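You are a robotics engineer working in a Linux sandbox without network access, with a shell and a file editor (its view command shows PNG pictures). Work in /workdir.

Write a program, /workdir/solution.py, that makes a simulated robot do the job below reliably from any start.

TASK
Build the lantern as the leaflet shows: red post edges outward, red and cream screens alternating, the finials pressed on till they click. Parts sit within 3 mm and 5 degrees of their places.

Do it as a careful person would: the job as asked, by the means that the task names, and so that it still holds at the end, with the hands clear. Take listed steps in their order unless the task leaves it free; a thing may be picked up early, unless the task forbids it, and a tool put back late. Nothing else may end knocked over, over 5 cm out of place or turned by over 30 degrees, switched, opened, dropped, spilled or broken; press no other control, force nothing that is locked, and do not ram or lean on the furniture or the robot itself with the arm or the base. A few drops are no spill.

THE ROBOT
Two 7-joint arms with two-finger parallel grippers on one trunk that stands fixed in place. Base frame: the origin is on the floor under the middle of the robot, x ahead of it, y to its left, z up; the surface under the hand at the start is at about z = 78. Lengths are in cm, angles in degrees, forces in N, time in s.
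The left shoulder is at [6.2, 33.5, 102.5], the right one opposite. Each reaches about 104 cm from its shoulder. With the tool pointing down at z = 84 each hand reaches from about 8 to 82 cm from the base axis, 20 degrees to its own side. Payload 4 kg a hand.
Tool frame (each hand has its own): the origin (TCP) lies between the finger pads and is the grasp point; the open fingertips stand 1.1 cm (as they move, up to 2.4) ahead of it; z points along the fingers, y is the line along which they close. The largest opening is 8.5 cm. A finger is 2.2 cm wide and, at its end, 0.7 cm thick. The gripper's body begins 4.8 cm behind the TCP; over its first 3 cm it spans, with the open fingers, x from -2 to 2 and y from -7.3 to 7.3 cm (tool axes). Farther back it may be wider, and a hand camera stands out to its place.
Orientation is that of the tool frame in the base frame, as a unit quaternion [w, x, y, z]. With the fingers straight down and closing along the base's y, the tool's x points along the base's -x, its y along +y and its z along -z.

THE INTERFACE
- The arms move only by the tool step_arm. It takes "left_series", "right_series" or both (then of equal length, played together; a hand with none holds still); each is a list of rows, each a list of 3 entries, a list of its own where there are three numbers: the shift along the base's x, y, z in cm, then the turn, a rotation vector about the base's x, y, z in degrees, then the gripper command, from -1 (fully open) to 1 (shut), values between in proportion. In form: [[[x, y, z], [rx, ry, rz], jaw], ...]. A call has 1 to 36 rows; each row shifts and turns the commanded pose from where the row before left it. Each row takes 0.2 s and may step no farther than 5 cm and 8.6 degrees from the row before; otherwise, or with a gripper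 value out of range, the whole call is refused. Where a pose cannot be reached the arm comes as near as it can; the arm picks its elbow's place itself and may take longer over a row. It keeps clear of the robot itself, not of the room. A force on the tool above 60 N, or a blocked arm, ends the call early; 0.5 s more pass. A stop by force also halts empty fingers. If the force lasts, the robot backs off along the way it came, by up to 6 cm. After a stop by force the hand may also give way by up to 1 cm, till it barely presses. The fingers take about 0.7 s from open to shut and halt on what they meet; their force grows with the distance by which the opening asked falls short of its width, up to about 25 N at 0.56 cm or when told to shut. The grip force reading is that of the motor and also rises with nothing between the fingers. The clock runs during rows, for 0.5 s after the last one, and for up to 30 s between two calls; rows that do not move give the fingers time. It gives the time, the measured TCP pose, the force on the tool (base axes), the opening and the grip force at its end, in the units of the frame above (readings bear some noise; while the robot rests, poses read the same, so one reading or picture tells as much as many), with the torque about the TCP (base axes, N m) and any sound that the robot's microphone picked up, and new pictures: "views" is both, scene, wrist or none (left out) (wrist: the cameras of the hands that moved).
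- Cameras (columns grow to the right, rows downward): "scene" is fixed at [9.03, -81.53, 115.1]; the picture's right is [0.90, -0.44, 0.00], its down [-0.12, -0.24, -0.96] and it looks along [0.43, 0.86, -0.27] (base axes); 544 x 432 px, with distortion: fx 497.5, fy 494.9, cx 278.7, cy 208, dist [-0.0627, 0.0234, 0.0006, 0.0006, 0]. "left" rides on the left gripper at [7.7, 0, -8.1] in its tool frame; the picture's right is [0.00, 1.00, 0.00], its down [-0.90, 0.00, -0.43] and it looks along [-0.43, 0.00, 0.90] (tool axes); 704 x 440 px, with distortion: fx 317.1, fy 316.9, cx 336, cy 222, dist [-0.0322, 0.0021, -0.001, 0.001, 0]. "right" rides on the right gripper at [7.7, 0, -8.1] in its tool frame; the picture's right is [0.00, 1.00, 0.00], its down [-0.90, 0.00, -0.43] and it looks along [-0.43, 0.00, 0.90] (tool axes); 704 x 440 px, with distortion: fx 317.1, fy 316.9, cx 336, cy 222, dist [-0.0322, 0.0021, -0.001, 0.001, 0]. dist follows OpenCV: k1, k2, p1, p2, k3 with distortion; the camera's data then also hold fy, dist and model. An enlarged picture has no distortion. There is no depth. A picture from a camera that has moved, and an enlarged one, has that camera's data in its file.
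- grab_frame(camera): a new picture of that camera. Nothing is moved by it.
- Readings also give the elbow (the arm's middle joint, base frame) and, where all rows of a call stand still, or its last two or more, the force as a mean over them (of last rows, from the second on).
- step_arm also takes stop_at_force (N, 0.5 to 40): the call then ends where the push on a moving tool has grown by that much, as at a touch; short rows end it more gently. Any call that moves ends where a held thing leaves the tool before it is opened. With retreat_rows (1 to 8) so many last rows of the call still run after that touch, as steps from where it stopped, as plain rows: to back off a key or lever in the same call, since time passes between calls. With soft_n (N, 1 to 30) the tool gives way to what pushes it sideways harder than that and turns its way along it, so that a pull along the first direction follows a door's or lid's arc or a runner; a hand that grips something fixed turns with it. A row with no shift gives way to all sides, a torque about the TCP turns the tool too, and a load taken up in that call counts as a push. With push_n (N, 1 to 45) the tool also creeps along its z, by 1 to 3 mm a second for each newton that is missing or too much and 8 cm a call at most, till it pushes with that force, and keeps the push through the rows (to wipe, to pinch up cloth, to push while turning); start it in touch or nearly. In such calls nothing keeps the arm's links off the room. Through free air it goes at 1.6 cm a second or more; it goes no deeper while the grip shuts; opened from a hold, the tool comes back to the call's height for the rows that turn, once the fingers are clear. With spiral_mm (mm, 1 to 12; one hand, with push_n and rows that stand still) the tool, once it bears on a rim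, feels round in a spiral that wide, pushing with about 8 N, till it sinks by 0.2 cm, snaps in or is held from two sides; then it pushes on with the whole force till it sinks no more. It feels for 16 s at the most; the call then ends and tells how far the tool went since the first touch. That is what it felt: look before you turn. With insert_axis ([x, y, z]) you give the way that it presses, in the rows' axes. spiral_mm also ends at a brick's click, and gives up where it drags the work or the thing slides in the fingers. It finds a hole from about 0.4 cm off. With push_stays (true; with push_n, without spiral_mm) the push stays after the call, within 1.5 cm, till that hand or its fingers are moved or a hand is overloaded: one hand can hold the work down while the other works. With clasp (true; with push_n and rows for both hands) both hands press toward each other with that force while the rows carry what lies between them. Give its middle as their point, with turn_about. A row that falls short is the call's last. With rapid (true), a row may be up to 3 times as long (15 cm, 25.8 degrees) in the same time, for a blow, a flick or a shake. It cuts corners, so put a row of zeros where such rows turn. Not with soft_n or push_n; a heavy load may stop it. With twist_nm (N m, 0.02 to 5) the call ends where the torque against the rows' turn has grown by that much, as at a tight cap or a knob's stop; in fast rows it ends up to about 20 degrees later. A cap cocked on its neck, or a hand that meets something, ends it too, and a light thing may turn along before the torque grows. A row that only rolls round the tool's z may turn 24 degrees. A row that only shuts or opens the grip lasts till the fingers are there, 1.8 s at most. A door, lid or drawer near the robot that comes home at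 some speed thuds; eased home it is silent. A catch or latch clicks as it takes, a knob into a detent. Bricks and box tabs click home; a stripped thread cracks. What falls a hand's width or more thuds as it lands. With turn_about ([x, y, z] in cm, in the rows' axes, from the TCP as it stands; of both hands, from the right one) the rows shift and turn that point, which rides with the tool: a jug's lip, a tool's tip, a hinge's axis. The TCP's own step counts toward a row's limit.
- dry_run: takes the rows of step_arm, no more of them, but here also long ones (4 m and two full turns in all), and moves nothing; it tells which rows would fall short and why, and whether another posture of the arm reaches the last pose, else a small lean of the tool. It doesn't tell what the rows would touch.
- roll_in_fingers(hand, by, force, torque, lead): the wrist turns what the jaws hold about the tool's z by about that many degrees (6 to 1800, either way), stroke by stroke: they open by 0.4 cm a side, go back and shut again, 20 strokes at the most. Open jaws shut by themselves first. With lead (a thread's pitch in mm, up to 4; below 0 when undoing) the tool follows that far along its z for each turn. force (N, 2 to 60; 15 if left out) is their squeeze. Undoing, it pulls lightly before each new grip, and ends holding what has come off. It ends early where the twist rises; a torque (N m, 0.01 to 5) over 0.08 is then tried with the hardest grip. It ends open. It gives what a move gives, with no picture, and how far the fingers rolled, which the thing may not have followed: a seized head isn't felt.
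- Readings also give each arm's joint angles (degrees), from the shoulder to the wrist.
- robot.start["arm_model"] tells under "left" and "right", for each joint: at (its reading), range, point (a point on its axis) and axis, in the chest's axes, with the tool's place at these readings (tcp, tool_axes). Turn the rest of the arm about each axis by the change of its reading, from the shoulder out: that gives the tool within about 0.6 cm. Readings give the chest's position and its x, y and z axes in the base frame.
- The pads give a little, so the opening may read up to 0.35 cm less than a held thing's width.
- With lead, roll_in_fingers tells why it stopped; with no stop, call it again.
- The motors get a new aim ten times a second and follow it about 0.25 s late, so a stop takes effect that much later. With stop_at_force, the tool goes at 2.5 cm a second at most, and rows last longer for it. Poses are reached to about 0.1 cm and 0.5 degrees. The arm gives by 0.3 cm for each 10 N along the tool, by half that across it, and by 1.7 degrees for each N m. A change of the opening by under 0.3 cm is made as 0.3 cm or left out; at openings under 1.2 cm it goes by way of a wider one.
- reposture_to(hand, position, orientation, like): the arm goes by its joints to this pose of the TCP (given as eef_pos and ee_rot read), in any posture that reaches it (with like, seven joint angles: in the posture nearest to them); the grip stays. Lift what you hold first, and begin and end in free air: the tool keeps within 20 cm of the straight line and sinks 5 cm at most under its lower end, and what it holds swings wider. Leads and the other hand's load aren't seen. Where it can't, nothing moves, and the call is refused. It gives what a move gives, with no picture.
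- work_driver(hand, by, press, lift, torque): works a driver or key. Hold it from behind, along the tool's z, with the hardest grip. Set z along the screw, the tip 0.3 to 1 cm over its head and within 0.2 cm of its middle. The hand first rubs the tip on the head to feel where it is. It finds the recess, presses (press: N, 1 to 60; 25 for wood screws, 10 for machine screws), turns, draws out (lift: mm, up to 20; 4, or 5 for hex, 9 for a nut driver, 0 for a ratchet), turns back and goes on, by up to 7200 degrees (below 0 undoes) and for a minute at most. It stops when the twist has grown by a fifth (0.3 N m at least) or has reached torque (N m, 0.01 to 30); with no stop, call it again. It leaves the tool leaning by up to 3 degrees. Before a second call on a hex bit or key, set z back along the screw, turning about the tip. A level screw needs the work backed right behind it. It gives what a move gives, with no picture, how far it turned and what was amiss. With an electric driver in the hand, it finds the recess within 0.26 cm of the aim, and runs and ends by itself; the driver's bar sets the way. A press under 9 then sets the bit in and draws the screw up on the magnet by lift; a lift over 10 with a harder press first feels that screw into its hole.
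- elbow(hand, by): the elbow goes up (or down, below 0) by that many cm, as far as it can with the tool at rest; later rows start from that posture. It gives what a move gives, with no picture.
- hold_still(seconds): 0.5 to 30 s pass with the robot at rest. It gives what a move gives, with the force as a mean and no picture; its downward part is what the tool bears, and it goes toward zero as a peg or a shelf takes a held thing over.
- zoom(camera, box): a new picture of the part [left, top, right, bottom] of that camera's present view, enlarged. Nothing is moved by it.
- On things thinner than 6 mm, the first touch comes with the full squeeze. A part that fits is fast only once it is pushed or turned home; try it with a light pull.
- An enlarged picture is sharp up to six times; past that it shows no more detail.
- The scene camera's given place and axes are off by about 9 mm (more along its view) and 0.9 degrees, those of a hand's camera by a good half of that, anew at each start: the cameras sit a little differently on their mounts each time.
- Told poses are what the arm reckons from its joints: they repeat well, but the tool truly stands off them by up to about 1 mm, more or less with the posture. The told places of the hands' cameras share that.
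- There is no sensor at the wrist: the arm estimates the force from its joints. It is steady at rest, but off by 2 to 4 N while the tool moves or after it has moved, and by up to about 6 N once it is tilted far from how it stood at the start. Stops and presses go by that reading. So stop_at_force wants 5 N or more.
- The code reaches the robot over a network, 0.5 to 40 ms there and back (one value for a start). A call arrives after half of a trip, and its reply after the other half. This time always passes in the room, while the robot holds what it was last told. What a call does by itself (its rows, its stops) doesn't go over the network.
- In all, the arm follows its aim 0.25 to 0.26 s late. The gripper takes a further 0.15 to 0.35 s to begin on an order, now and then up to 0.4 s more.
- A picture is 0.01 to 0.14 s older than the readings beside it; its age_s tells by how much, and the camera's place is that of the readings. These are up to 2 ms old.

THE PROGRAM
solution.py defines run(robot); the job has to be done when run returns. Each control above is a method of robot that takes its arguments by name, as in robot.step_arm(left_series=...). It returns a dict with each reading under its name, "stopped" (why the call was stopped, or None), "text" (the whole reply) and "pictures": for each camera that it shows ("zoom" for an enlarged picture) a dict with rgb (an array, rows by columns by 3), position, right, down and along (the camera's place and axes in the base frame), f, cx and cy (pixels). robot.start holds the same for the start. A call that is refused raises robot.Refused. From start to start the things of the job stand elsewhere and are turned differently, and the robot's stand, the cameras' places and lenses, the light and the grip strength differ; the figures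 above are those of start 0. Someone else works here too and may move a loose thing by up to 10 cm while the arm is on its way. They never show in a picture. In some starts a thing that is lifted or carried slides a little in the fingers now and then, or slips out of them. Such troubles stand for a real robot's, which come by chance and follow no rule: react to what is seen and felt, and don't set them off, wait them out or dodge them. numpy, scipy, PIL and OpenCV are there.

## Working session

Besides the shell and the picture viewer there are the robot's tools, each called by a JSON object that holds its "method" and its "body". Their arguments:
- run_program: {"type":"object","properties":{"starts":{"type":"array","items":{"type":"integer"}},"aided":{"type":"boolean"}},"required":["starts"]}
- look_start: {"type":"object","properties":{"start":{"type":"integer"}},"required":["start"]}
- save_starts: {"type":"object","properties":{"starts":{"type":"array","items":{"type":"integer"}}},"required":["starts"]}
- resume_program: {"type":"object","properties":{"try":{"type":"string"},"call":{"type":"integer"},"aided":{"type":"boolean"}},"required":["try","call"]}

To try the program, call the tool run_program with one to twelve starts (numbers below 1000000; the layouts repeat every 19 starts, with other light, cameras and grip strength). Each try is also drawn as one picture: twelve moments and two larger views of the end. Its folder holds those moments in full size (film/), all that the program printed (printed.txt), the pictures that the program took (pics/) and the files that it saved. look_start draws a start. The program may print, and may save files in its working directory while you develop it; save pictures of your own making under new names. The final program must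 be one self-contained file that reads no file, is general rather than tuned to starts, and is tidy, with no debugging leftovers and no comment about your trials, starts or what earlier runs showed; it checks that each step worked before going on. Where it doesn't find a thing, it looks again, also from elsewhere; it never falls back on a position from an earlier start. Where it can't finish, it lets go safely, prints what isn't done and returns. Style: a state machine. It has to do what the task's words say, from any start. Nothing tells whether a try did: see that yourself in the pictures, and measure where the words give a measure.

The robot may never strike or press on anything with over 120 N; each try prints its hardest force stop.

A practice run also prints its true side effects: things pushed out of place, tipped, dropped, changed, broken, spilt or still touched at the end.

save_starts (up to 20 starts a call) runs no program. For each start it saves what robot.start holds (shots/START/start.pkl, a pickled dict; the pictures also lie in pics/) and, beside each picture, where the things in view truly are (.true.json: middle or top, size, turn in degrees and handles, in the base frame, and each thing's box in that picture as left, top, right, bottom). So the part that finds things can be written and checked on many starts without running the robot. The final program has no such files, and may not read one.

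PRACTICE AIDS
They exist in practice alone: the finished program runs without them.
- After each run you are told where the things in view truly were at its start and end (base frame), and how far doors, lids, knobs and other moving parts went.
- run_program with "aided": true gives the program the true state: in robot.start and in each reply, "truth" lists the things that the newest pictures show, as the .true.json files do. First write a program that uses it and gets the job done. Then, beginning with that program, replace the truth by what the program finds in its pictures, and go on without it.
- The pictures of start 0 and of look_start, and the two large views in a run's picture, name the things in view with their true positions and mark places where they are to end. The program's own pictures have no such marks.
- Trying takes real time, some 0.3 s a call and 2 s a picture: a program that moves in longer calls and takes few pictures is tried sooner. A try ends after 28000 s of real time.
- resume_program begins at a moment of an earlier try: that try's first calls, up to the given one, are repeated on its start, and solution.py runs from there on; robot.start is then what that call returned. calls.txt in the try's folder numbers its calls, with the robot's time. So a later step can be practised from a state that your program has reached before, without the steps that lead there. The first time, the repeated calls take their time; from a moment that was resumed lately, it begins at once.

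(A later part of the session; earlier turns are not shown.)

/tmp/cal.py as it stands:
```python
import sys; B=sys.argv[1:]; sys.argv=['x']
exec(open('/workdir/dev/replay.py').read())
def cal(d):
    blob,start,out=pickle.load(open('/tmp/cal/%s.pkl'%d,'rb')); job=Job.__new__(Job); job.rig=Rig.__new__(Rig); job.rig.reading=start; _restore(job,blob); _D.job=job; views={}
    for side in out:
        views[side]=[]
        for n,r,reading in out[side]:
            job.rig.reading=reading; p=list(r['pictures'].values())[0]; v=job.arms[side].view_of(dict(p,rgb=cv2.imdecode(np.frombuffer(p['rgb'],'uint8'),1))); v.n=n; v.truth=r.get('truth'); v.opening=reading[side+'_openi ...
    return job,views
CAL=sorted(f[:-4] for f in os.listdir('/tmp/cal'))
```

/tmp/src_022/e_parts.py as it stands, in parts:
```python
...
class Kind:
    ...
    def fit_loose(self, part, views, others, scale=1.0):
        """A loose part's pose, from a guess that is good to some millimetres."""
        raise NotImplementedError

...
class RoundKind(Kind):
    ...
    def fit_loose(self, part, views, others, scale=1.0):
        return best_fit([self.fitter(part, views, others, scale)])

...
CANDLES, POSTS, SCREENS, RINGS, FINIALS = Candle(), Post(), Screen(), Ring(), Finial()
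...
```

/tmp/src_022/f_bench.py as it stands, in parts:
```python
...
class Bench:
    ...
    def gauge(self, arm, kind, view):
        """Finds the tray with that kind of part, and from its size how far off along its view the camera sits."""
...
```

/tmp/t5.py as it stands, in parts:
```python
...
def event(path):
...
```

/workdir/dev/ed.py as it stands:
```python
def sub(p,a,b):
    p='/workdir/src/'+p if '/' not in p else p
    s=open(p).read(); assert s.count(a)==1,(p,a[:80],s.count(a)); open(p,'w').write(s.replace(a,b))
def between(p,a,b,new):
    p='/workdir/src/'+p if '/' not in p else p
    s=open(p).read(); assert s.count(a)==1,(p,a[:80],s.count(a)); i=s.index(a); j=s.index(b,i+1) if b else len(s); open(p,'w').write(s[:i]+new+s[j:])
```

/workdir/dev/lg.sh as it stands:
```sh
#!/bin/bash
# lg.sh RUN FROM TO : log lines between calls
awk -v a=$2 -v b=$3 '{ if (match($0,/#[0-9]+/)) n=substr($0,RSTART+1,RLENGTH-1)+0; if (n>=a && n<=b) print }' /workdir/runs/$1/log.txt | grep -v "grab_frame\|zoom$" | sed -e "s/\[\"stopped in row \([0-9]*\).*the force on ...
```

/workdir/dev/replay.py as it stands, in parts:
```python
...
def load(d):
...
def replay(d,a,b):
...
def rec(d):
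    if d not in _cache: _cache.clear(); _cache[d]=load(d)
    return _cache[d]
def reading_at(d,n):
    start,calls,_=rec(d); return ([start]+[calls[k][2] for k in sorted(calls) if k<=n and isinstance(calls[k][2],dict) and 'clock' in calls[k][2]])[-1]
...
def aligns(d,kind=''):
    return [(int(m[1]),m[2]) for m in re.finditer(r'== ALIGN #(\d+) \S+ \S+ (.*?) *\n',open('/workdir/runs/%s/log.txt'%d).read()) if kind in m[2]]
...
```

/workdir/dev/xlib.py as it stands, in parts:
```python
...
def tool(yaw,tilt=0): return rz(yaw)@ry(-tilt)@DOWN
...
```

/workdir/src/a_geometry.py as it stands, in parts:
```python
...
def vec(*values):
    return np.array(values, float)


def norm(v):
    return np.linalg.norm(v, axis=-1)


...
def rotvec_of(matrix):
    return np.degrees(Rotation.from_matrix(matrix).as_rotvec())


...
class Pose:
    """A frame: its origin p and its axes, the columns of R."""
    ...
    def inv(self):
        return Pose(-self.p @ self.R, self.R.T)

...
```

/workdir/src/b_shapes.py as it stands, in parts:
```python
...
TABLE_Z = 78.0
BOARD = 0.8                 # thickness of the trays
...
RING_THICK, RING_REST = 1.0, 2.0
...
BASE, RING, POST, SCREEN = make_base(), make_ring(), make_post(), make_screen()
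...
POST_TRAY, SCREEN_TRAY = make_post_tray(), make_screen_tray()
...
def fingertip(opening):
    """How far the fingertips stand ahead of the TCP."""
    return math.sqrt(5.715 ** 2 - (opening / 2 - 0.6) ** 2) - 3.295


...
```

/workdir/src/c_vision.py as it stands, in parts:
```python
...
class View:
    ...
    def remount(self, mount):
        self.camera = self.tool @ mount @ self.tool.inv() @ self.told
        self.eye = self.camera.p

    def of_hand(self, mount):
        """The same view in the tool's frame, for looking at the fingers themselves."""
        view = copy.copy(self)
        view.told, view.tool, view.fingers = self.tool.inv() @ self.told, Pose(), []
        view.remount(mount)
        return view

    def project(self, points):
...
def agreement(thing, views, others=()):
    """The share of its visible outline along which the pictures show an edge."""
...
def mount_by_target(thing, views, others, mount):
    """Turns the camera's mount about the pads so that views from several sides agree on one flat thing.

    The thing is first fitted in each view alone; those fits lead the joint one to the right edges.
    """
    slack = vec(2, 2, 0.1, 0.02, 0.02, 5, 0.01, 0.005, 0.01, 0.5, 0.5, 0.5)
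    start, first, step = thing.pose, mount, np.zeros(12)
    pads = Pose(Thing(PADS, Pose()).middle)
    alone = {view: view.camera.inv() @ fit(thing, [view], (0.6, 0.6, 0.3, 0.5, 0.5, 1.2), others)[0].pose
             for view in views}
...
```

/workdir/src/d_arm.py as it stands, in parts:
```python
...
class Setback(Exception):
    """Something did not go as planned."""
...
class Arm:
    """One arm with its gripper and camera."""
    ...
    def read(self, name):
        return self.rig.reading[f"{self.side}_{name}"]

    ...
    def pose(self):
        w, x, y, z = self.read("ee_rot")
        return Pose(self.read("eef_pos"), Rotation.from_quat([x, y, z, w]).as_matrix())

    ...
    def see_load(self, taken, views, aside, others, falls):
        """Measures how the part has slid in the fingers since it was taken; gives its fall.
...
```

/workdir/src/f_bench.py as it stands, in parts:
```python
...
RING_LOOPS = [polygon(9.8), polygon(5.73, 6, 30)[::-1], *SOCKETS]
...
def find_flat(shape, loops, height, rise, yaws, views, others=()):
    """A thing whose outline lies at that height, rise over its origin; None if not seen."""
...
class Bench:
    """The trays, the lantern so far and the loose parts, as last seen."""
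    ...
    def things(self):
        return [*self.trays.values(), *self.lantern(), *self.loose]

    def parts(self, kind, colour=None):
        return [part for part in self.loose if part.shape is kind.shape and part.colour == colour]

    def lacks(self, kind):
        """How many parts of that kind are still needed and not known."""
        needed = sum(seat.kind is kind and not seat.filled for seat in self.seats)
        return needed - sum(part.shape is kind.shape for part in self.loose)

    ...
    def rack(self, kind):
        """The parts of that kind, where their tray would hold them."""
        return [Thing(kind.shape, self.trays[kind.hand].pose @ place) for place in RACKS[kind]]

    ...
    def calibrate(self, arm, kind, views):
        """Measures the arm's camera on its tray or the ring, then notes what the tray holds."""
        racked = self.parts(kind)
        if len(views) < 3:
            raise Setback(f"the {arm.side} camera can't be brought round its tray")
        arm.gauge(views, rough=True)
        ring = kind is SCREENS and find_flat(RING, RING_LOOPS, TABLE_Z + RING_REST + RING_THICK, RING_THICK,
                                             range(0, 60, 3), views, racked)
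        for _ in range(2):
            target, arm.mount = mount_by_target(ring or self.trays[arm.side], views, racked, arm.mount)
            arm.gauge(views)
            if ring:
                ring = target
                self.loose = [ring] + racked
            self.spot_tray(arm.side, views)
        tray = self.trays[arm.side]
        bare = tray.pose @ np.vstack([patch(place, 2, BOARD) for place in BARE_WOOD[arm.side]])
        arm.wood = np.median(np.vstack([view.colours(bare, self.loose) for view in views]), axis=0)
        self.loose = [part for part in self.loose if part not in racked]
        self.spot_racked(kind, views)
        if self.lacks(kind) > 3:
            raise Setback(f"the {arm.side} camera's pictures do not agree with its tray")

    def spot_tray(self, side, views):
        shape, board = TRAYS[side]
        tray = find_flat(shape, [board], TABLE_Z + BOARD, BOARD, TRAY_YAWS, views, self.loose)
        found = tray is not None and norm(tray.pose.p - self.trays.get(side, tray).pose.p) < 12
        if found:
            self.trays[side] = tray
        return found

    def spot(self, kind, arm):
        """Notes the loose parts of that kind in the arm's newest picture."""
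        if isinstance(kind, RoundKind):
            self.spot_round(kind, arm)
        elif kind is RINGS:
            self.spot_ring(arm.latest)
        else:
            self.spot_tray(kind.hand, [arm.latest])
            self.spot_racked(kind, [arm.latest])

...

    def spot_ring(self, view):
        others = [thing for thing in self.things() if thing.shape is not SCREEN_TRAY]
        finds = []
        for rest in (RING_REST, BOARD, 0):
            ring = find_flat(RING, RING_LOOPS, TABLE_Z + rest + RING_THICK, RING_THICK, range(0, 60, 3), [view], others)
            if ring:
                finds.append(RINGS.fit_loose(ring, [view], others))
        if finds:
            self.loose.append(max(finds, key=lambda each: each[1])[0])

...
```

```bash
cd /workdir && for x in "23 829" "25 797" "31 1149" "33 812" "34 650" "38 581"; do set -- $x; echo "=== $1"; sed -n "$(($2-7)),$(($2+14))p" runs/022_start$1/log.txt | grep "TAKE\|confirm\|identify\|SETBACK" | cut -c1-220; done; dev/lg.sh 022_start30 448 457 260; dev/lg.sh 022_start37 432 441 260
```

```text
=== 23
== TAKE #522 t820 real1371 finial@180 FINIAL [39.84 16.04 79.7 ] az45 ln90.0 ERR[-14.48  18.21 -15.4 ] tyaw113.0 ttilt0 tool [41.48 17.67 81.59] fingers [-0.35 -0.35 -0.87] cost 0.3 direct True
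      confirm [0.37] None
!! SETBACK the finial is not where it was
      identify [0.47, 0.85, 0.42, 0.4] FINIAL [38.91 16.75 79.7 ] az-4 ln90.0 ERR[-15.05  17.97 -15.4 ] tyaw113.0 ttilt0
== TAKE #530 t830 real1388 finial@180 FINIAL [38.91 16.75 79.7 ] az-4 ln90.0 ERR[-15.05  17.97 -15.4 ] tyaw113.0 ttilt0 tool [41.21 16.6  81.59] fingers [-0.5   0.03 -0.87] cost 0.3 direct True
      confirm [0.83] FINIAL [38.8  16.79 79.71] az-4 ln90.0 ERR[-15.17  18.01 -15.39] tyaw113.0 ttilt0 moved [-0.11  0.04  0.01]
=== 25
== TAKE #500 t810 real1309 finial@120 FINIAL [34.82 11.   79.7 ] az45 ln90.0 ERR[0.09 0.07 0.  ] tyaw-180.0 ttilt90 tool [36.45 12.63 81.59] fingers [-0.35 -0.35 -0.87] cost 0.3 direct True
      confirm [0.36] None
!! SETBACK the finial is not where it was
      identify [0.4, 0.81, 0.39, 0.38] FINIAL [35.51 10.54 79.7 ] az90 ln90.1 ERR[-0.09 -0.03 -0.  ] tyaw-180.0 ttilt90
== TAKE #508 t815 real1322 finial@120 FINIAL [35.51 10.54 79.7 ] az90 ln90.1 ERR[-0.09 -0.03 -0.  ] tyaw-180.0 ttilt90 tool [35.5  12.85 81.58] fingers [ 0.   -0.5  -0.86] cost 0.3 direct True
      confirm [0.94] FINIAL [35.54 10.34 79.73] az90 ln90.3 ERR[-0.07 -0.22  0.02] tyaw-180.0 ttilt90 moved [ 0.02 -0.2   0.03]
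=== 31
== TAKE #689 t1117 real1763 finial@120 FINIAL [44.83 40.69 78.9 ] az-45 ln90.0 ERR[  2.8   49.22 -16.2 ] tyaw165.0 ttilt0 tool [46.46 39.06 80.79] fingers [-0.35  0.35 -0.87] cost 0.3 direct True
      confirm [0.41] None
!! SETBACK the finial is not where it was
      identify [0.59, 0.97, 0.6, 0.52] FINIAL [45.75 40.99 78.9 ] az-102 ln90.0 ERR[  2.59  49.19 -16.2 ] tyaw165.0 ttilt0
== TAKE #697 t1122 real1775 finial@120 FINIAL [45.75 40.99 78.9 ] az-102 ln90.0 ERR[  2.59  49.19 -16.2 ] tyaw165.0 ttilt0 tool [45.26 38.74 80.79] fingers [ 0.11  0.49 -0.87] cost 0.3 direct True
      confirm [0.89] FINIAL [45.79 41.06 78.91] az-102 ln90.1 ERR[  2.62  49.25 -16.19] tyaw165.0 ttilt0 moved [0.03 0.06 0.01]
=== 33
== TAKE #517 t833 real1346 finial@180 FINIAL [39.87 15.95 79.7 ] az45 ln90.0 ERR[-15.16  21.83 -15.4 ] tyaw-100.0 ttilt0 tool [41.5  17.58 81.59] fingers [-0.35 -0.35 -0.87] cost 0.3 direct True
      confirm [0.4] None
!! SETBACK the finial is not where it was
      identify [0.48, 0.82, 0.49, 0.43] FINIAL [40.65 15.04 79.7 ] az86 ln90.1 ERR[-15.15  21.27 -15.4 ] tyaw-100.0 ttilt0
== TAKE #525 t840 real1362 finial@180 FINIAL [40.65 15.04 79.7 ] az86 ln90.1 ERR[-15.15  21.27 -15.4 ] tyaw-100.0 ttilt0 tool [40.83 17.34 81.59] fingers [-0.04 -0.5  -0.87] cost 0.3 direct True
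      confirm [0.93] FINIAL [40.62 14.93 79.73] az85 ln90.2 ERR[-15.19  21.16 -15.38] tyaw-100.0 ttilt0 moved [-0.03 -0.11  0.03]
=== 34
== TAKE #409 t654 real1038 finial@-60 FINIAL [30.53 18.86 79.7 ] az-45 ln89.9 ERR[ -2.6  -15.52  -0.3 ] tyaw-90.0 ttilt0 tool [32.16 17.22 81.59] fingers [-0.35  0.35 -0.87] cost 0.3 direct True
      confirm [0.12] None
!! SETBACK the finial is not where it was
      identify [0.6, 0.97, 0.69, 0.51] FINIAL [29.58 18.12 78.9 ] az-81 ln90.0 ERR[ -4.23 -16.6   -1.1 ] tyaw-90.0 ttilt0
== TAKE #417 t662 real1054 finial@-60 FINIAL [41.23 26.86 79.7 ] az-130 ln90.2 ERR[ 6.44 -7.58 -0.3 ] tyaw-90.0 ttilt0 tool [39.75 25.09 81.58] fingers [ 0.32  0.38 -0.86] cost 0.3 direct True
      confirm [0.84] FINIAL [41.57 26.88 79.74] az-130 ln90.5 ERR[ 6.78 -7.57 -0.27] tyaw-90.0 ttilt0 moved [0.34 0.02 0.04]
=== 38
== TAKE #361 t578 real938 finial@-60 FINIAL [31.84 20.25 79.7 ] az-76 ln89.9 ERR[-0.27 -0.05 -0.  ] tyaw14.0 ttilt90 tool [32.29 18.38 81.59] fingers [-0.08  0.33 -0.94] cost 0.7 direct True
      confirm [0.19] None
!! SETBACK the finial is not where it was
      identify [0.47, 0.71, 0.37, 0.35] FINIAL [36.39 19.3  79.69] az7 ln89.7 ERR[-0.09  0.05 -0.  ] tyaw-83.0 ttilt90
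== TAKE #369 t586 real951 finial@-60 FINIAL [36.39 19.3  79.69] az7 ln89.7 ERR[-0.09  0.05 -0.  ] tyaw-83.0 ttilt90 tool [38.67 19.58 81.59] fingers [-0.49 -0.06 -0.87] cost 0.3 direct True
      confirm [0.77] FINIAL [36.25 19.19 79.71] az7 ln89.8 ERR[-0.23 -0.06  0.01] tyaw-83.0 ttilt90 moved [-0.14 -0.11  0.01]
      see_load [0.99] ('FINIAL [32.48 -9.91 96.25] az174 ln0.2 ERR[-0.12  0.09 -0.32] tyaw158.0 ttilt2', 'fall 0.00', 'slid', ([ 0.03, -0.03, -0.06]), ([ 0.06, -0.  ,  0.02]))
      refit_base [0.63] (True, 'BASE [39.13 -8.89 80.7 ] az9 ln0.0 ERR[-0.07  0.21  0.05] tyaw-171.0 ttilt0')
      pinned [0.81, 0.89] [-0.05  0.    0.  ]
     TRUE SLIDE 0.00
== INSERT #449 t709 real1178 finial@180 
  #450 t712 step l 2  [29.34, -10.06, 98.49] F [1.9, 0.0, -1.2] o 1.73 
  #451 t713 step l 4 f8.0 [29.36, -10.06, 97.77] F [0.4, -0.3, -0.5] o 1.73 
      lower [] h 1.82 foot [-0.03 -0.03]
  #452 t715 step l 10 f6.0 [29.4, -10.05, 96.35] F [-0.3, -0.3, -0.6] o 1.73 
      lower [] h 0.40 foot [ 0.01 -0.02]
      refit_base [0.7] (True, 'BASE [39.12 -8.92 80.7 ] az9 ln0.0 ERR[-0.08  0.18  0.05] tyaw-171.0 ttilt0')
  #454 t717 step l 1  [29.39, -10.05, 96.36] F [-0.3, -0.5, -0.2] o 2.73 
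  #455 t718 step l 4  [25.73, -9.69, 98.48] F [0.7, -0.4, -0.7] o 2.73 ["left hand out of reach, approached as far as the arm can: row 2 (row 2: the arm would meet the robot's body; short by 1.0 cm and 0.0 degrees)"]
  #456 t719 step l 3  [25.73, -9.65, 98.48] F [0.7, -0.6, -0.6] o 2.73 ["left hand out of reach, approached as far as the arm can: row 1 (row 1: the arm would meet the robot's body; short by 1.4 cm and 0.0 degrees)"]
!! SETBACK the left hand fell short
== RECOVER #456 t719 real1197 finial@180 
== NEXT #456 t719 real1197 finial@180 
== CHOOSE #456 t719 real1197 finial@120 
== TAKE #456 t719 real1197 finial@120 FINIAL [41.68 19.99 79.7 ] az166 ln90.1 ERR[  9.18  30.6  -15.4 ] tyaw158.0 ttilt0 tool [40.48 20.3  81.33] fingers [ 0. -0. -1.] cost 2.0 direct False
      see_load [0.78] ('FINIAL [34.8  -6.87 96.27] az168 ln0.3 ERR[  2.1  -34.37  17.8 ] tyaw46.0 ttilt90', 'fall 0.00', 'slid', ([-0.  , -0.03, -0.12]), ([0.05, 0.01, 0.01]))
      refit_base [0.62] (True, 'BASE [39.28 -1.1  80.7 ] az-12 ln0.0 ERR[-0.22  0.1   0.05] tyaw108.0 ttilt0')
      pinned [0.83, 0.88] [ 0.01 -0.    0.  ]
     TRUE SLIDE 0.00
== INSERT #433 t691 real1122 finial@-120 
  #434 t694 step l 2  [32.19, -6.75, 98.54] F [-1.1, 2.4, -1.8] o 1.72 
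  #435 t695 step l 4 f8.0 [32.18, -6.74, 97.78] F [-0.6, 0.6, -1.9] o 1.72 
      lower [] h 1.83 foot [ 0.   -0.03]
  #436 t697 step l 10 f6.0 [32.18, -6.73, 96.36] F [-1.0, 1.1, -1.7] o 1.72 
      lower [] h 0.41 foot [ 0.   -0.02]
      refit_base [0.65] (True, 'BASE [39.26 -1.09 80.7 ] az-12 ln0.0 ERR[-0.24  0.11  0.05] tyaw108.0 ttilt0')
  #438 t699 step l 1  [32.18, -6.73, 96.37] F [-1.0, 1.1, -1.5] o 2.72 
  #439 t700 step l 4  [27.18, -5.66, 99.33] F [-0.5, 1.4, -1.8] o 2.72 ["left hand out of reach, approached as far as the arm can: row 3 (row 3: the arm would meet the robot's body; short by 1.1 cm and 0.0 degrees)"]
  #440 t701 step l 2  [27.2, -5.67, 99.32] F [-0.4, 1.4, -1.9] o 2.72 ["left hand out of reach, approached as far as the arm can: row 1 (row 1: the arm would meet the robot's body; short by 1.1 cm and 0.0 degrees)"]
!! SETBACK the left hand fell short
== RECOVER #440 t701 real1137 finial@-120 
== NEXT #440 t701 real1137 finial@-120 
== CHOOSE #440 t701 real1137 finial@60 
== TAKE #440 t701 real1138 finial@60 FINIAL [42.26 28.86 79.7 ] az-134 ln90.0 ERR[ 8.71  0.46 -0.  ] tyaw46.0 ttilt90 tool [42.32 28.91 81.59] fingers [-0.24 -0.25 -0.94] cost 2.0 direct False
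```

```bash
cd /workdir && dev/lg.sh 022_start23 420 446 260; dev/lg.sh 022_start23 520 575 200
```

```text
  #420 dry left hand would fall short: row 16, 17, 18, 19, 20, 21, 24 (row 16: joint 1 at its end (1 is at the shoulder); short by 0.4 cm and 1.0 degrees; another posture of the arm reaches the last pose)
  #421 dry left hand would fall short: row 16, 17, 18, 19, 20, 21, 25 (row 16: joint 1 at its end (1 is at the shoulder); short by 0.4 cm and 1.0 degrees; another posture of the arm reaches the last pose)
  #422 t669 step l 7  [41.25, 17.51, 100.56] F [0.7, 1.3, 0.0] o 1.73 
  #423 reposture_to REFUSED reposture_to was refused: it found no way there; nothing moved
  #424 reposture_to REFUSED reposture_to was refused: it found no way there; nothing moved
  #425 reposture_to REFUSED reposture_to was refused: it found no way there; nothing moved
  #426 reposture_to REFUSED reposture_to was refused: it found no way there; nothing moved
  #427 reposture_to REFUSED reposture_to was refused: it found no way there; nothing moved
  #428 t672 step l 8  [39.02, 41.02, 110.53] F [0.8, 1.2, -0.5] o 1.73 
  #429 reposture_to REFUSED reposture_to was refused: it found no way there; nothing moved
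  #430 reposture_to REFUSED reposture_to was refused: it found no way there; nothing moved
  #431 reposture_to REFUSED reposture_to was refused: it found no way there; nothing moved
  #432 reposture_to REFUSED reposture_to was refused: it found no way there; nothing moved
  #433 reposture_to REFUSED reposture_to was refused: it found no way there; nothing moved
!! SETBACK the left arm can't change its posture
== RECOVER #433 t672 real1076 finial@0 
== CARRY #433 t672 real1076 finial@0 
  #435 t676 step l 20  [54.89, -0.42, 98.62] F [0.9, 0.3, 1.3] o 1.73 
== ALIGN #435 t676 real1082 finial@0 
      see_load [0.92] ('FINIAL [55.09 -2.16 96.31] az97 ln0.1 ERR[-0.01  0.14 -0.15] tyaw112.0 ttilt1', 'fall 0.00', 'slid', ([-0.08,  0.01, -0.12]), ([-0.02,  0.  , -0.02]))
      refit_base [0.55, 0.55] (True, 'BASE [47.33 -2.06 80.7 ] az7 ln0.0 ERR[0.03 0.24 0.05] tyaw7.0 ttilt0')
      pinned [0.82, 0.87] [-0.    0.01  0.  ]
     TRUE SLIDE 0.00
== INSERT #437 t676 real1090 finial@0 
  #438 t680 step l 2  [55.06, 0.63, 98.63] F [1.7, 0.0, -1.4] o 1.73 
  #439 t682 step l 5 f8.0 [55.11, 0.66, 97.76] F [1.3, 0.4, 0.1] o 1.73 
      lower [] h 1.75 foot [0.03 0.03]
  #440 t684 step l 10 f6.0 [55.06, 0.68, 96.37] F [1.2, 1.1, 0.6] o 1.73 
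      lower [] h 0.36 foot [-0.01  0.05]
      refit_base [0.58, 0.61] (True, 'BASE [47.33 -2.   80.7 ] az7 ln0.0 ERR[0.03 0.3  0.05] tyaw7.0 ttilt0')
  #442 t686 step l 1  [55.06, 0.68, 96.4] F [1.1, 1.2, 0.9] o 2.64 
  #443 t688 step l 4  [54.35, 6.74, 99.91] F [1.6, -0.9, -0.7] o 2.64 
== CHECK #443 t688 real1109 finial@0 
      is_seated [0.79] ('finial', True_)
== NEXT #444 t688 real1112 finial@0 
== CHOOSE #444 t688 real1112 finial@-120 
== TAKE #444 t688 real1112 finial@-120 FINIAL [36.87 17.83 79.7 ] az144 ln90.0 ERR[-19.33  19.85 -15.4 ] tyaw113.0 ttilt0 tool [36.26 18.27 81.36] fingers [ 0. -0. -1.] cost 1.2 direct False
  #446 t694 step l 27  [36.24, 18.25, 88.36] F [0.2, 0.6, 1.0] o 2.64 
  #520 t818 step l 8 f8.0 [40.78, 16.74, 81.32] F [0.0, -0.3, 2.3] o 1.77 
  #521 t819 step l 1  [40.76, 16.73, 81.22] F [0.7, 0.4, 0.1] o 3.33 
  #522 t820 step l 4  [40.76, 16.7, 88.22] F [0.9, 0.9, -1.1] o 3.33 
== NEXT #522 t820 real1371 finial@180 
== CHOOSE #522 t820 real1371 finial@180 
== TAKE #522 t820 real1371 finial@180 FINIAL [39.84 16.04 79.7 ] az45 ln90.0 ERR[-14.48  18.21 -15.4 ] tyaw113.0 ttilt0 tool [41.48 17.67 81.59] fingers [-0.35 -0.35 -0.87] cost 0.3 direct True
  #524 t827 step l 31  [43.92, 20.13, 87.62] F [1.0, -0.3, 1.3] o 2.72 
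      confirm [0.37] None
!! SETBACK the finial is not where it was
== RECOVER #526 t827 real1379 finial@180 
== NEXT #526 t827 real1379 finial@180 
== CHOOSE #526 t827 real1379 finial@180 
  #528 t830 step l 8  [42.83, 18.59, 104.41] F [0.2, -0.3, 1.0] o 2.72 
      identify [0.47, 0.85, 0.42, 0.4] FINIAL [38.91 16.75 79.7 ] az-4 ln90.0 ERR[-15.05  17.97 -15.4 ] tyaw113.0 ttilt0
== TAKE #530 t830 real1388 finial@180 FINIAL [38.91 16.75 79.7 ] az-4 ln90.0 ERR[-15.05  17.97 -15.4 ] tyaw113.0 ttilt0 tool [41.21 16.6  81.59] fingers [-0.5   0.03 -0.87] cost 0.3 direct True
  #532 t834 step l 10  [44.76, 16.36, 87.6] F [-0.3, 0.6, 1.1] o 2.72 
      confirm [0.83] FINIAL [38.8  16.79 79.71] az-4 ln90.0 ERR[-15.17  18.01 -15.39] tyaw113.0 ttilt0 moved [-0.11  0.04  0.01]
  #535 t836 step l 6  [42.52, 16.59, 84.03] F [1.2, -0.3, 1.4] o 2.72 
  #536 t838 step l 7 f8.0 [41.09, 16.61, 81.54] F [0.7, 0.4, 1.7] o 2.72 
  #537 t839 step l 1  [41.08, 16.61, 81.54] F [0.8, 0.3, 1.6] o 1.73 
  #538 t841 step l 6 f25 [41.06, 16.63, 84.57] F [-0.8, 0.0, -0.5] o 1.73 
== CARRY #538 t841 real1404 finial@180 
  #539 dry left hand would fall short: row 15, 16, 17, 18, 19, 20, 22, 23 (row 15: joint 1 at its end (1 is at the shoulder); short by 1.4 cm and 6.0 degrees; another posture of the arm reaches the la
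  #540 dry left hand would fall short: row 16, 17, 18, 19, 20, 21, 23, 24 (row 16: joint 1 at its end (1 is at the shoulder); short by 1.0 cm and 4.0 degrees; another posture of the arm reaches the la
  #541 dry left hand would fall short: row 16, 17, 18, 19, 20, 21, 24, 25, 26 (row 16: joint 1 at its end (1 is at the shoulder); short by 0.7 cm and 3.0 degrees; another posture of the arm reaches th
  #542 t844 step l 7  [41.08, 16.62, 100.59] F [-0.6, -0.3, -1.1] o 1.73 
  #543 reposture_to REFUSED reposture_to was refused: it found no way there; nothing moved
  #544 reposture_to REFUSED reposture_to was refused: it found no way there; nothing moved
  #545 reposture_to REFUSED reposture_to was refused: it found no way there; nothing moved
  #546 reposture_to REFUSED reposture_to was refused: it found no way there; nothing moved
  #547 reposture_to REFUSED reposture_to was refused: it found no way there; nothing moved
  #548 t846 step l 8  [39.01, 41.0, 110.52] F [1.2, -2.2, -0.7] o 1.73 
  #549 t851 repo l 0  [39.01, 40.96, 110.51] F [0.9, 1.3, 1.1] o 1.73 
  #551 t856 step l 13  [38.6, -3.2, 98.55] F [0.6, -0.1, 0.1] o 1.73 
== ALIGN #551 t856 real1435 finial@180 
      see_load [0.99] ('FINIAL [40.35 -2.98 96.26] az-173 ln0.3 ERR[-14.85  -1.67   2.4 ] tyaw113.0 ttilt0', 'fall 0.00', 'slid', ([-0.05, -0.02, -0.12]), ([ 0.02, -0.  ,  0.01]))
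      refit_base [0.71] (True, 'BASE [47.15 -2.23 80.7 ] az7 ln0.0 ERR[-0.15  0.07  0.05] tyaw7.0 ttilt0')
      pinned [0.9, 0.92] [-0.   -0.01  0.  ]
     TRUE SLIDE 0.00
== INSERT #553 t856 real1438 finial@180 
  #554 t858 step l 2  [37.47, -3.42, 98.52] F [2.2, 0.0, -1.2] o 1.73 
  #555 t859 step l 4 f8.0 [37.47, -3.38, 97.82] F [1.1, -0.1, 0.0] o 1.73 
      lower [] h 1.83 foot [0.01 0.06]
  #556 t862 step l 10 f6.0 [37.45, -3.42, 96.35] F [1.0, -0.4, -0.1] o 1.73 
      lower [] h 0.36 foot [-0.01  0.03]
      refit_base [0.7] (True, 'BASE [47.12 -2.31 80.7 ] az7 ln0.0 ERR[-0.18 -0.01  0.05] tyaw7.0 ttilt0')
  #558 t863 step l 1  [37.45, -3.42, 96.37] F [1.1, -0.4, 0.1] o 2.64 
  #559 t864 step l 4  [31.4, -4.18, 99.9] F [0.6, 1.6, -2.2] o 2.64 
== CHECK #559 t864 real1457 finial@180 
      is_seated [0.7] ('finial', True_)
== NEXT #560 t864 real1459 finial@180 
== CHOOSE #560 t864 real1459 finial@120 
!! SETBACK no finial can be taken
== RECOVER #560 t864 real1463 finial@120 
== NEXT #560 t864 real1463 finial@120 
== CHOOSE #560 t864 real1463 finial@120 
  #562 t871 step l 9  [36.28, 18.06, 104.43] F [1.4, 0.1, -0.4] o 2.64 
      identify [0.04, 0.04, 0.05, 0.05] None
      identify [0.18, 0.17, 0.24, 0.16] None
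      identify [0.07, 0.07, 0.07, 0.07] None
      identify [0.18, 0.24, 0.17, 0.14] None
  #569 t876 step l 6  [49.3, 20.02, 104.4] F [-0.5, 0.0, -0.7] o 2.64 
  #572 t879 step l 8  [36.16, 1.04, 104.38] F [0.0, 1.8, -0.1] o 2.64 
      identify [0.54, 0.87, 0.46, 0.5] FINIAL [28.3  17.86 78.9 ] az77 ln89.9 ERR[-26.62  20.37 -16.2 ] tyaw113.0 ttilt0
== TAKE #574 t879 real1496 finial@120 FINIAL [28.3  17.86 78.9 ] az77 ln89.9 ERR[-26.62  20.37 -16.2 ] tyaw113.0 ttilt0 tool [28.89 20.44 80.71] fingers [-0.14 -0.62 -0.77] cost 0.7 direct True
```

```bash
cd /workdir && ls /tmp/cal | tr '\n' ' '; ls /tmp/ev | wc -l; cat dev/vl.py | head -40; cat /tmp/s1.py; python3 - <<'E'
exec(open('/workdir/dev/ed.py').read())
between('f_bench.py','        """Measures the arm\'s camera on its tray or the ring','        tray = self.trays[arm.side]\n','''        """Measures the arm's camera on its fingers and its tray, then notes what the tray holds."""
        racked = self.parts(kind)
        if len(views) < 3:
            raise Setback(f"the {arm.side} camera can't be brought round its tray")
        arm.gauge(views, rough=True)
        for _ in range(2):
            arm.mount = mount_by_target(self.trays[arm.side], views, self.loose, arm.mount)
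            arm.gauge(views)
            self.spot_tray(arm.side, views)
            if kind is SCREENS and self.lacks(RINGS):
                self.spot_ring(views)
''')
sub('c_vision.py','''            view.remount(mount)
    return thing, mount
''','''            view.remount(mount)
    return mount
''')
sub('f_bench.py','self.spot_ring(arm.latest)','self.spot_ring([arm.latest])')
between('f_bench.py','    def spot_ring(self, view):','        if finds:','''    def spot_ring(self, views):
        others = [thing for thing in self.things() if thing.shape is not SCREEN_TRAY]
        finds = []
        for rest in (RING_REST, BOARD, 0):
            ring = find_flat(RING, RING_LOOPS, TABLE_Z + rest + RING_THICK, RING_THICK, range(0, 60, 3), views, others)
            if ring:
                finds.append(RINGS.fit_loose(ring, views, others))
''')
E
sed -n '/def calibrate/,/def spot_tray/p' src/f_bench.py
```

```text
018_start1.pkl 018_start12.pkl 018_start14.pkl 018_start16.pkl 018_start18.pkl 018_start2.pkl 018_start4.pkl 018_start5.pkl 018_start7.pkl 018_start9.pkl 019_start11.pkl 019_start12.pkl 019_start16.pkl 019_start17.pkl 019_start20.pkl 019_start21.pkl 019_start22.pkl 019_start23.pkl 019_start24.pkl 019_start25.pkl 021_start12.pkl 021_start17.pkl 021_start21.pkl 021_start22.pkl 021_start23.pkl 021_start25.pkl 021_start26.pkl 021_start27.pkl 021_start28.pkl 021_start29.pkl 022_start21.pkl 022_start23.pkl 022_start25.pkl 022_start30.pkl 022_start31.pkl 022_start32.pkl 022_start33.pkl 022_start34.pkl 022_start35.pkl 022_start36.pkl 022_start37.pkl 022_start38.pkl 124
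# offline helpers
import sys,glob,pickle,json,re,numpy as np
from PIL import Image,ImageDraw
for f in sorted(glob.glob('/workdir/src/[a-y]_*.py')): exec(compile(open(f).read(),f,'exec'))
np.set_printoptions(precision=3,suppress=True,linewidth=170)
def qpose(r,h):
    q=r[h+'_ee_rot']; return Pose(r[h+'_eef_pos'],Rotation.from_quat([q[1],q[2],q[3],q[0]]).as_matrix())
def lv(d,n,h=None,mount=None):
    p=pickle.load(open('/workdir/runs/%s/%s.pkl'%(d,n),'rb')); r=p['r']
    if h is None: h=min(('left','right'),key=lambda k:norm(np.array(r[k+'_eef_pos'])-p['position']))
    v=View(p,qpose(r,h),r[h+'_opening'],vec(7.7,0,-8.1),mount or Pose()); v.r=r; return v
def draw(v,things,others=(),k=1,crop=None,gamma=.7):
    im=(255*(v.rgb/255)**gamma).astype('uint8'); im=cv2.resize(im,None,fx=k,fy=k,interpolation=cv2.INTER_CUBIC)
    for t in things:
        tr=Trace(t,v,[o for o in others if o is not t],0)
        if len(tr.points):
            off,trust=tr.nearest(max(1,.04*tr.scale))
            for p,o,w in zip(tr.pixels,off,trust):
                good=abs(o)<1.3*max(1,.04*tr.scale) and w>.4
                cv2.circle(im,tuple(np.rint(((p+.5)*k-.5)*16).astype(int).tolist()),14,(0,255,255) if good else (255,0,255),-1,cv2.LINE_AA,4)
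    if crop is not None:
        c,w,h=crop; u=(v.project(np.array(c))*k).astype(int); x0=int(np.clip(u[0]-w//2,0,max(0,im.shape[1]-w))); y0=int(np.clip(u[1]-h//2,0,max(0,im.shape[0]-h))); im=im[y0:y0+h,x0:x0+w]
    return im
def sheet(ims,cols=2,out='/tmp/a.png',labels=None):
    h=max(i.shape[0] for i in ims); w=max(i.shape[1] for i in ims)
    M=np.zeros((h*((len(ims)+cols-1)//cols),w*cols,3),'uint8')
    for i,im in enumerate(ims):
        im=np.ascontiguousarray(im)
        if labels: cv2.putText(im,str(labels[i]),(3,14),0,.45,(0,255,0),1,cv2.LINE_AA)
        M[(i//cols)*h:(i//cols)*h+im.shape[0],(i%cols)*w:(i%cols)*w+im.shape[1]]=im
    Image.fromarray(M).save(out)
def truth(s):
    txt=open('/workdir/truth_all.txt').read().split('START ')[s%19+1]; out=[]
    for l in txt.split('\n')[1:]:
        m=re.match(r'\s*(.*?) (\[.*?\]) (\[.*?\]) (\S+) (\S+)',l)
        if m: out.append((m[1],np.array(eval(m[2])),float(m[4]),float(m[5])))
    return out
STARTS=[0,1,2,3,4,5,6,7,9,10,11,13]
def edge_resid(thing,views,others=()):
    """mean outward (right of edge direction seen from local +z) residual per straight edge, cm"""
import re,glob,sys,numpy as np
np.set_printoptions(precision=2,suppress=True,linewidth=200)
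def arr(s): return np.array([float(x) for x in s.replace(',',' ').split()])
for d in sorted(sum([glob.glob('/workdir/runs/%s*'%p) for p in sys.argv[1:]],[])):
    L=open(d+'/log.txt').read().replace('array','').split('\n'); R={}; miss={}
    for i,l in enumerate(L):
        m=re.search(r"see_load.*\('(\w+) .*'slid', \(\[(.*?)\]\), \(\[(.*?)\]\)",l)
        if m: R.setdefault(m[1],[]).append(np.r_[arr(m[2]),arr(m[3])]); k=m[1]
        if 'MISS' in l: miss[k]=miss.get(k,0)+1
    print(d.split('/')[-1],' | '.join('%s x%5.2f y%5.2f rx%5.2f m%d'%(k[:4],*np.median(R[k],0)[[0,1,3]],miss.get(k,0)) for k in ('POST','SCREEN','RING','FINIAL') if k in R))
    def calibrate(self, arm, kind, views):
        """Measures the arm's camera on its fingers and its tray, then notes what the tray holds."""
        racked = self.parts(kind)
        if len(views) < 3:
            raise Setback(f"the {arm.side} camera can't be brought round its tray")
        arm.gauge(views, rough=True)
        for _ in range(2):
            arm.mount = mount_by_target(self.trays[arm.side], views, self.loose, arm.mount)
            arm.gauge(views)
            self.spot_tray(arm.side, views)
            if kind is SCREENS and self.lacks(RINGS):
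                self.spot_ring(views)
        tray = self.trays[arm.side]
        bare = tray.pose @ np.vstack([patch(place, 2, BOARD) for place in BARE_WOOD[arm.side]])
        arm.wood = np.median(np.vstack([view.colours(bare, self.loose) for view in views]), axis=0)
        self.loose = [part for part in self.loose if part not in racked]
        self.spot_racked(kind, views)
        if self.lacks(kind) > 3:
            raise Setback(f"the {arm.side} camera's pictures do not agree with its tray")

    def spot_tray(self, side, views):
```

```bash
cd /workdir && python3 - <<'E'
exec(open('/workdir/dev/ed.py').read())
sub('f_bench.py','''            self.spot_tray(arm.side, views)
            if kind is SCREENS and self.lacks(RINGS):
                self.spot_ring(views)
''','''            self.spot_tray(arm.side, views)
        if kind is SCREENS:
            self.spot_ring(views)
''')
sub('c_vision.py','''so that views from several sides agree on one flat thing.''','''so that views from several sides agree on a flat thing.''')
E
cat > /tmp/y1.py <<'E'
exec(open('/tmp/cal.py').read())
import time
res={}
for d in [d for d in CAL if d.startswith('022')][int(B[0])::2]:
    job,views=cal(d); out=''; b=Bench(); old=job.bench
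    for side,kind in (('right',SCREENS),('left',POSTS)):
        arm=job.arms[side]; P=vec(0,0,-1); was=arm.mount
        first=views[side][0]; t0=time.time(); arm.gauge([first],True); ok=b.spot_tray(side,[first])
        if not ok: b.trays[side]=old.trays[side]
        vs=[v for v in views[side] if abs(norm(v.eye-old.trays[side].pose@[-6 if side=='left' else 3,0,2])-35)<2.5][:4]
        b.loose+=b.rack(kind); b.calibrate(arm,kind,vs); far=arm.lens+35*arm.gaze
        tr=agreement(b.trays[side],vs,b.loose); ra=np.mean([agreement(p,vs,[o for o in b.things() if o is not p]) for p in b.loose if p.shape is kind.shape])
        new=arm.mount; res[d,side]=(new.p,new.R)
        out+=' | pads%s far%s rot%s tray %.2f rack %.2f'%(new@P-was@P,new@far-was@far,rotvec_of(new.R),tr,ra)
        if side=='right': out+=' ring %s %.2f'%((b.parts(RINGS)[0].pose.p,agreement(b.parts(RINGS)[0],vs,b.parts(SCREENS,'red'))) if b.parts(RINGS) else (None,0))
    print(d[4:],out,'%.0f'%(time.time()-t0),flush=True)
pickle.dump(res,open('/tmp/mounts%s.pkl'%B[0],'wb'))
E
export OMP_NUM_THREADS=1 OPENBLAS_NUM_THREADS=1; (python3 /tmp/y1.py 0 > /tmp/o0 2>&1 & python3 /tmp/y1.py 1 > /tmp/o1 2>&1; wait); cat /tmp/o0 /tmp/o1
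```

```text
start21  | pads[-0.   -0.04 -0.1 ] far[ 0.01 -0.01 -0.09] rot[-0.43 -0.14 -0.2 ] tray 0.94 rack 0.82 ring [ 39.27 -25.85  80.05] 0.87 | pads[0.02 0.   0.06] far[-0.    0.    0.05] rot[0.15 0.33 0.13] tray 0.93 rack 0.79 37
start25  | pads[-0.04 -0.1  -0.08] far[ 0.   -0.01 -0.07] rot[ 0.33  0.78 -0.32] tray 0.95 rack 0.75 ring [ 34.48 -34.15  80.05] 0.87 | pads[-0.02  0.03  0.05] far[-0.    0.01  0.06] rot[-0.21  0.42  0.12] tray 0.90 rack 0.80 13
start31  | pads[-0.07 -0.18 -0.13] far[ 0.   -0.02 -0.11] rot[-0.63  0.01 -0.41] tray 0.91 rack 0.82 ring [ 39.41 -25.19  80.06] 0.87 | pads[-0.02  0.02  0.05] far[-0.    0.    0.05] rot[-0.74  0.29  0.06] tray 0.94 rack 0.79 13
start33  | pads[-0.04 -0.04 -0.19] far[ 0.02 -0.   -0.17] rot[0.12 0.46 0.13] tray 0.94 rack 0.76 ring [ 39.4  -27.    80.07] 0.86 | pads[0.02 0.06 0.06] far[-0.    0.    0.05] rot[0.08 0.05 0.18] tray 0.94 rack 0.81 13
start35  | pads[-0.23  0.06  1.34] far[0.02 0.04 1.41] rot[-0.18  0.48  0.14] tray 0.94 rack 0.75 ring [ 38.78 -29.9   80.08] 0.84 | pads[ 0.01  0.08 -0.02] far[ 0.    0.   -0.02] rot[0.15 0.04 0.23] tray 0.92 rack 0.77 12
start37  | pads[ 0.04  0.09 -0.  ] far[-0.03  0.02 -0.03] rot[ 0.28 -0.04  0.16] tray 0.93 rack 0.78 ring [ 38.84 -28.12  80.04] 0.86 | pads[0.07 0.01 0.06] far[ 0.   -0.    0.05] rot[-0.26  0.24  0.03] tray 0.93 rack 0.75 13
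start18  | 0.76 0.04 ok 0.82 far[ 0.   -0.04 -0.08] rot[-0.38  0.37  0.07] tray 0.87>0.92 rack 0.75>0.82 z0.06 | 0.80 0.04 ok 0.91 far[-0.   -0.    0.03] rot[ 0.15 -0.4  -0.11] tray 0.94>0.92 rack 0.76>0.79 45
Traceback (most recent call last):
  File "/tmp/x5.py", line 12, in <module>
    b.loose+=b.rack(kind); b.calibrate(arm,kind,vs); far=arm.lens+35*arm.gaze
                           ~~~~~~~~~~~^^^^^^^^^^^^^
  File "z_debug", line 59, in g
  File "/workdir/src/f_bench.py", line 111, in calibrate
    raise Setback(f"the {arm.side} camera can't be brought round its tray")
Setback: the right camera can't be brought round its tray
start23  | pads[ 0.01 -0.03  0.01] far[ 0.   -0.01  0.01] rot[-0.16 -0.04 -0.06] tray 0.93 rack 0.82 ring [ 40.17 -25.44  80.01] 0.88 | pads[0.04 0.01 0.08] far[0.   0.   0.07] rot[-0.41  0.38 -0.03] tray 0.93 rack 0.76 37
start30  | pads[-0.03  0.01 -0.14] far[ 0.01 -0.   -0.13] rot[-0.14  0.42 -0.17] tray 0.90 rack 0.81 ring [ 40.18 -33.63  80.07] 0.87 | pads[0.07 0.01 0.06] far[0.   0.01 0.05] rot[-0.2 -0.5  0.2] tray 0.93 rack 0.75 13
start32  | pads[-0.01  0.08 -0.19] far[ 0.01  0.01 -0.18] rot[-0.15 -0.07  0.24] tray 0.92 rack 0.73 ring [ 49.43 -34.38  80.1 ] 0.85 | pads[ 0.04 -0.03  0.07] far[ 0.   -0.    0.05] rot[-0.74 -0.18 -0.2 ] tray 0.89 rack 0.78 13
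start34  | pads[-0.02 -0.01 -0.06] far[ 0.01 -0.01 -0.06] rot[ 0.21  0.03 -0.01] tray 0.94 rack 0.80 ring [ 39.91 -27.18  80.01] 0.87 | pads[0.03 0.02 0.08] far[-0.    0.    0.07] rot[-0.4   0.18 -0.02] tray 0.92 rack 0.78 13
start36  | pads[-0.1  -0.08 -0.1 ] far[-0.01  0.   -0.08] rot[-0.4  -0.27 -0.09] tray 0.94 rack 0.82 ring [ 38.87 -32.8   80.06] 0.88 | pads[0.07 0.08 0.12] far[0.01 0.01 0.11] rot[0.13 0.96 0.24] tray 0.89 rack 0.81 12
start38  | pads[-0.08 -0.04 -0.02] far[-0.01 -0.01  0.  ] rot[-0.01 -0.16 -0.03] tray 0.94 rack 0.86 ring [ 40.12 -27.77  80.02] 0.90 | pads[ 0.07 -0.02 -0.  ] far[ 0.01 -0.   -0.02] rot[ 0.06  0.61 -0.12] tray 0.93 rack 0.70 13
start14  | 0.81 0.01 ok 0.82 far[ 0.01 -0.01 -0.07] rot[-0.27  0.79 -0.16] tray 0.89>0.88 rack 0.81>0.80 z9.00 | 0.80 0.01 ok 0.88 far[0.01 0.   0.02] rot[-0.26 -0.27  0.09] tray 0.95>0.92 rack 0.70>0.74 52
```

```bash
cd /workdir && cat > /tmp/y2.py <<'E'
import sys; B=sys.argv[1:]; sys.argv=['x']
exec(open('/workdir/dev/replay.py').read())
M={**pickle.load(open('/tmp/mounts0.pkl','rb')),**pickle.load(open('/tmp/mounts1.pkl','rb'))}
os.makedirs('/tmp/ev2',exist_ok=True)
for d in sorted({k[0] for k in M}):
    start,calls,states=rec(d); cnt={}
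    for n,name in aligns(d):
        cnt[name]=cnt.get(name,0)+1
        if cnt[name]>4: continue
        pics=[]; k=n+1
        while k in calls and calls[k][0] in ('grab_frame','zoom'): pics.append(calls[k]); k+=1
        blob=[s for s in states if s[0]<=n][-1][1]
        pickle.dump((d,n,name,blob,reading_at(d,n),pics),open('/tmp/ev2/%s_%04d_%s.pkl'%(d,n,name.split('@')[0].split()[-1]),'wb'))
E
python3 /tmp/y2.py; ls /tmp/ev2 | wc -l; cat /tmp/t5.py; cat > /tmp/y3.py <<'E'
import sys; B=sys.argv[1:]; sys.argv=['x']
exec(open('/workdir/dev/replay.py').read())
M={**pickle.load(open('/tmp/mounts0.pkl','rb')),**pickle.load(open('/tmp/mounts1.pkl','rb'))}
raw=[c.cell_contents for c in Arm.see_load.__closure__ if getattr(c.cell_contents,'__name__','')=='see_load'][0]
def ev(path):
    job,own,aside=event(path); d=os.path.basename(path)[:11]
    for side,arm in job.arms.items(): arm.mount=Pose(*M[d,side])
    for v in own: v.remount(job.arm.mount)
    for v in aside: v.remount([a for a in job.arms.values() if a is not job.arm][0].mount)
    return job,own,aside
if __name__=='__main__' and B:
  last=None
  for path in sorted(glob.glob('/tmp/ev2/*%s.pkl'%B[0])):
    job,own,aside=ev(path); arm=job.arm
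    fall=raw(arm,job.taken,own,aside,job.bench.things(),job.falls)
    P=[0,0,fingertip(arm.width)-1]; s=arm.load.pose@(job.grasp.tool@P)-P; foot=arm.load.pose.p-job.grasp.tool.inv().p
    d=os.path.basename(path)[4:11]
    if d!=last: print('\n'+d,end=' '); last=d
    print('%s(%.2f %.2f%s)'%('' if job.seat.misses==0 else '+',foot[0],foot[1],' f%.1f'%fall if abs(fall)>.3 else ''),end=' ',flush=True)
E
export OMP_NUM_THREADS=1 OPENBLAS_NUM_THREADS=1; (python3 /tmp/y3.py screen > /tmp/p0 2>&1 & python3 /tmp/y3.py post > /tmp/p1 2>&1; wait); cat /tmp/p0 /tmp/p1
```

```text
263
import sys; A=sys.argv[1:]; sys.argv=['x']
exec(open('dev/replay.py').read())
def event(path):
    d,n,name,blob,reading,pics=pickle.load(open(path,'rb')); job=Job.__new__(Job); job.rig=Rig.__new__(Rig); job.rig.reading=reading; _restore(job,blob); _D.job=job; job.arm=job.carrier()
    own=[];aside=[];last={}
    for nm,a,r in pics:
        p=list(r['pictures'].values())[0]; rgb=cv2.imdecode(np.frombuffer(p['rgb'],'uint8'),1)
        if nm=='zoom' and a['camera'] in last: l,t,rr,b=a['box']; rgb=exposed_like(rgb,last[a['camera']][t:b,l:rr])
        if nm=='grab_frame': last[a['camera']]=rgb
        v=job.arms[a['camera']].view_of(dict(p,rgb=rgb)); v.truth=r.get('truth')
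        if a['camera']==job.arm.side:
            if not aside: own.append(v)
        elif nm=='zoom' and not aside: aside.append(v)
    job.arm.load=job.taken
    return job,own,aside
def truth_step(job,views):
    thing=job.arm.held; key=job.seat.kind.name
    m={'POST':thing.pose@[-.13,0,6.25]}.get(_nm(thing),thing.middle)
    c=[a for v in views for a in (v.truth or []) if key in a['name']]
    if not c: return None,None
    a=min(c,key=lambda a:norm(np.array(a['centre'])-m+[0,0,1])); d=np.array(a['centre'])-m
    return (d,a.get('tilt')) if norm(d)<5 else (None,None)
if A and A[0]=='list':
  for path in sorted(glob.glob('/tmp/ev/*.pkl')):
    job,own,aside=event(path); d,t=truth_step(job,own+aside)
    if d is None or norm(d)>.45: print(path[8:-4],len(own),len(aside),d if d is None else d@job.arm.pose.R,t)
if A and A[0]=='show':
  ims=[]
  for k in A[1:]:
    job,own,aside=event(glob.glob('/tmp/ev/019_start%s*'%k)[0])
    ims+=[cv2.resize(draw(v,[job.arm.held],[Thing(fingers_shape(job.arm.width),job.arm.pose)]+job.bench.things()),(528,330)) for v in own+aside]
  sheet(ims,3)

start21 (-0.00 0.05) (-0.03 0.00) (-0.12 -0.01) (-0.12 0.01) (-0.05 0.00) (-0.10 0.06) 
start23 (-0.06 0.04) +(-0.08 -0.06) (-0.02 0.03) (-0.02 0.02) +(-0.07 0.06) +(-0.03 0.07) (0.36 0.07) (-0.03 0.03) (-0.00 0.05) 
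start25 (-0.01 0.01) +(-0.07 0.05 f0.4) (-0.04 0.00) (-0.07 0.03) (0.06 0.09) (-0.04 0.08) (0.03 0.08) 
start30 (-0.03 0.04) (-0.16 -0.03) (-0.04 0.00) (0.03 0.02) (-0.11 -0.02) (-0.11 0.05) 
start31 (-0.17 -0.00) (-0.08 0.04) +(-0.11 0.02) (-0.16 0.07) +(-0.18 0.05) +(-0.20 0.06) +(-0.16 0.04) (-0.14 0.08) +(-0.14 0.08) +(-0.13 0.05) +(-0.16 0.09) (-0.16 0.02) +(-0.16 0.05) +(-0.16 0.05) +(-0.16 0.09) (-0.14 0.02) 
start32 (-0.19 0.04) (-0.16 0.00) (-0.19 -0.01) (-0.25 -0.06) (-0.17 -0.06) (-0.17 0.04) +(-0.22 0.03) 
start33 (-0.15 -0.01) (-0.08 -0.01) (0.03 -0.01) (-0.06 -0.03) (-0.10 -0.01) (-0.14 0.02) 
start34 (-0.07 0.01) (0.12 -0.04) +(-0.06 -0.04 f0.6) (-0.02 -0.04) +(-0.40 -0.06) (-0.05 -0.02) (-0.04 -0.06) (-0.13 0.00) 
start36 (-0.11 -0.04) (-0.07 0.00) +(-0.10 0.02) +(-0.10 0.02) +(-0.10 0.03) (-0.04 -0.04) (-0.11 -0.00) (-0.15 0.01) +(-0.17 0.01) +(-0.17 0.01) +(-0.07 0.03) (-0.09 -0.02) 
start37 (-0.02 -0.13) +(-0.02 -0.06) (-0.43 -0.11) (-0.05 -0.13) (-0.02 -0.06) (-0.01 -0.13) +(-0.01 -0.09) (-0.01 -0.01) 
start38 (0.04 -0.01) (-0.20 0.03 f0.9) (0.09 -0.01) (-0.17 -0.04) (-0.05 0.04) (0.00 -0.03) +(-0.11 -0.02 f0.5) 
start21 (0.04 0.02) (0.10 -0.04) (0.11 -0.04) (0.03 0.01) (-0.07 0.05) (0.08 0.04) 
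start23 (0.09 0.00) (-0.00 0.05) (0.07 -0.01) (0.15 -0.01) (0.00 -0.02) (-0.02 0.00) 
start25 (0.03 0.02) (0.02 0.06) (0.01 -0.02) (-0.04 -0.00) (-0.02 0.05) (-0.00 0.00) 
start30 (0.12 0.01) (0.12 -0.00) (0.15 0.04) (0.06 -0.00) (0.11 0.05) (-0.02 0.02) 
start31 (0.03 0.02) (0.02 0.02) (-0.04 0.01) (0.06 -0.02) (-0.09 -0.04) (-0.01 -0.04) 
start32 (0.07 -0.01) (0.04 -0.03) (0.12 0.08) (0.01 -0.01) (-0.03 0.02) (0.05 -0.05) 
start33 (0.11 0.04) (0.07 0.03) (0.07 -0.02) (0.04 0.05) (0.11 0.04) (0.06 0.03) 
start34 (0.11 0.04) (0.10 0.01) (0.10 -0.11) (0.08 0.01) (0.03 0.09) (0.01 -0.01) 
start35 (-0.04 0.02) (-0.01 0.08) (0.04 0.02) (-0.02 -0.03) (0.06 0.02) (0.04 0.06) +(0.28 0.03 f-0.9) +(0.03 0.03) +(0.03 0.06) 
start36 (0.14 -0.02) +(0.13 -0.01) (0.18 0.01) (0.12 0.04) (0.16 0.04) (0.14 -0.03) (0.12 0.02) 
start37 (0.16 0.02) (-0.01 -0.03) (0.14 0.01) (0.11 -0.01) (0.14 0.01) (0.08 0.01) 
start38 (0.06 -0.01) (0.06 0.07) (0.06 0.00) (0.07 0.02) (0.04 -0.00) (-0.09 0.04) 
```

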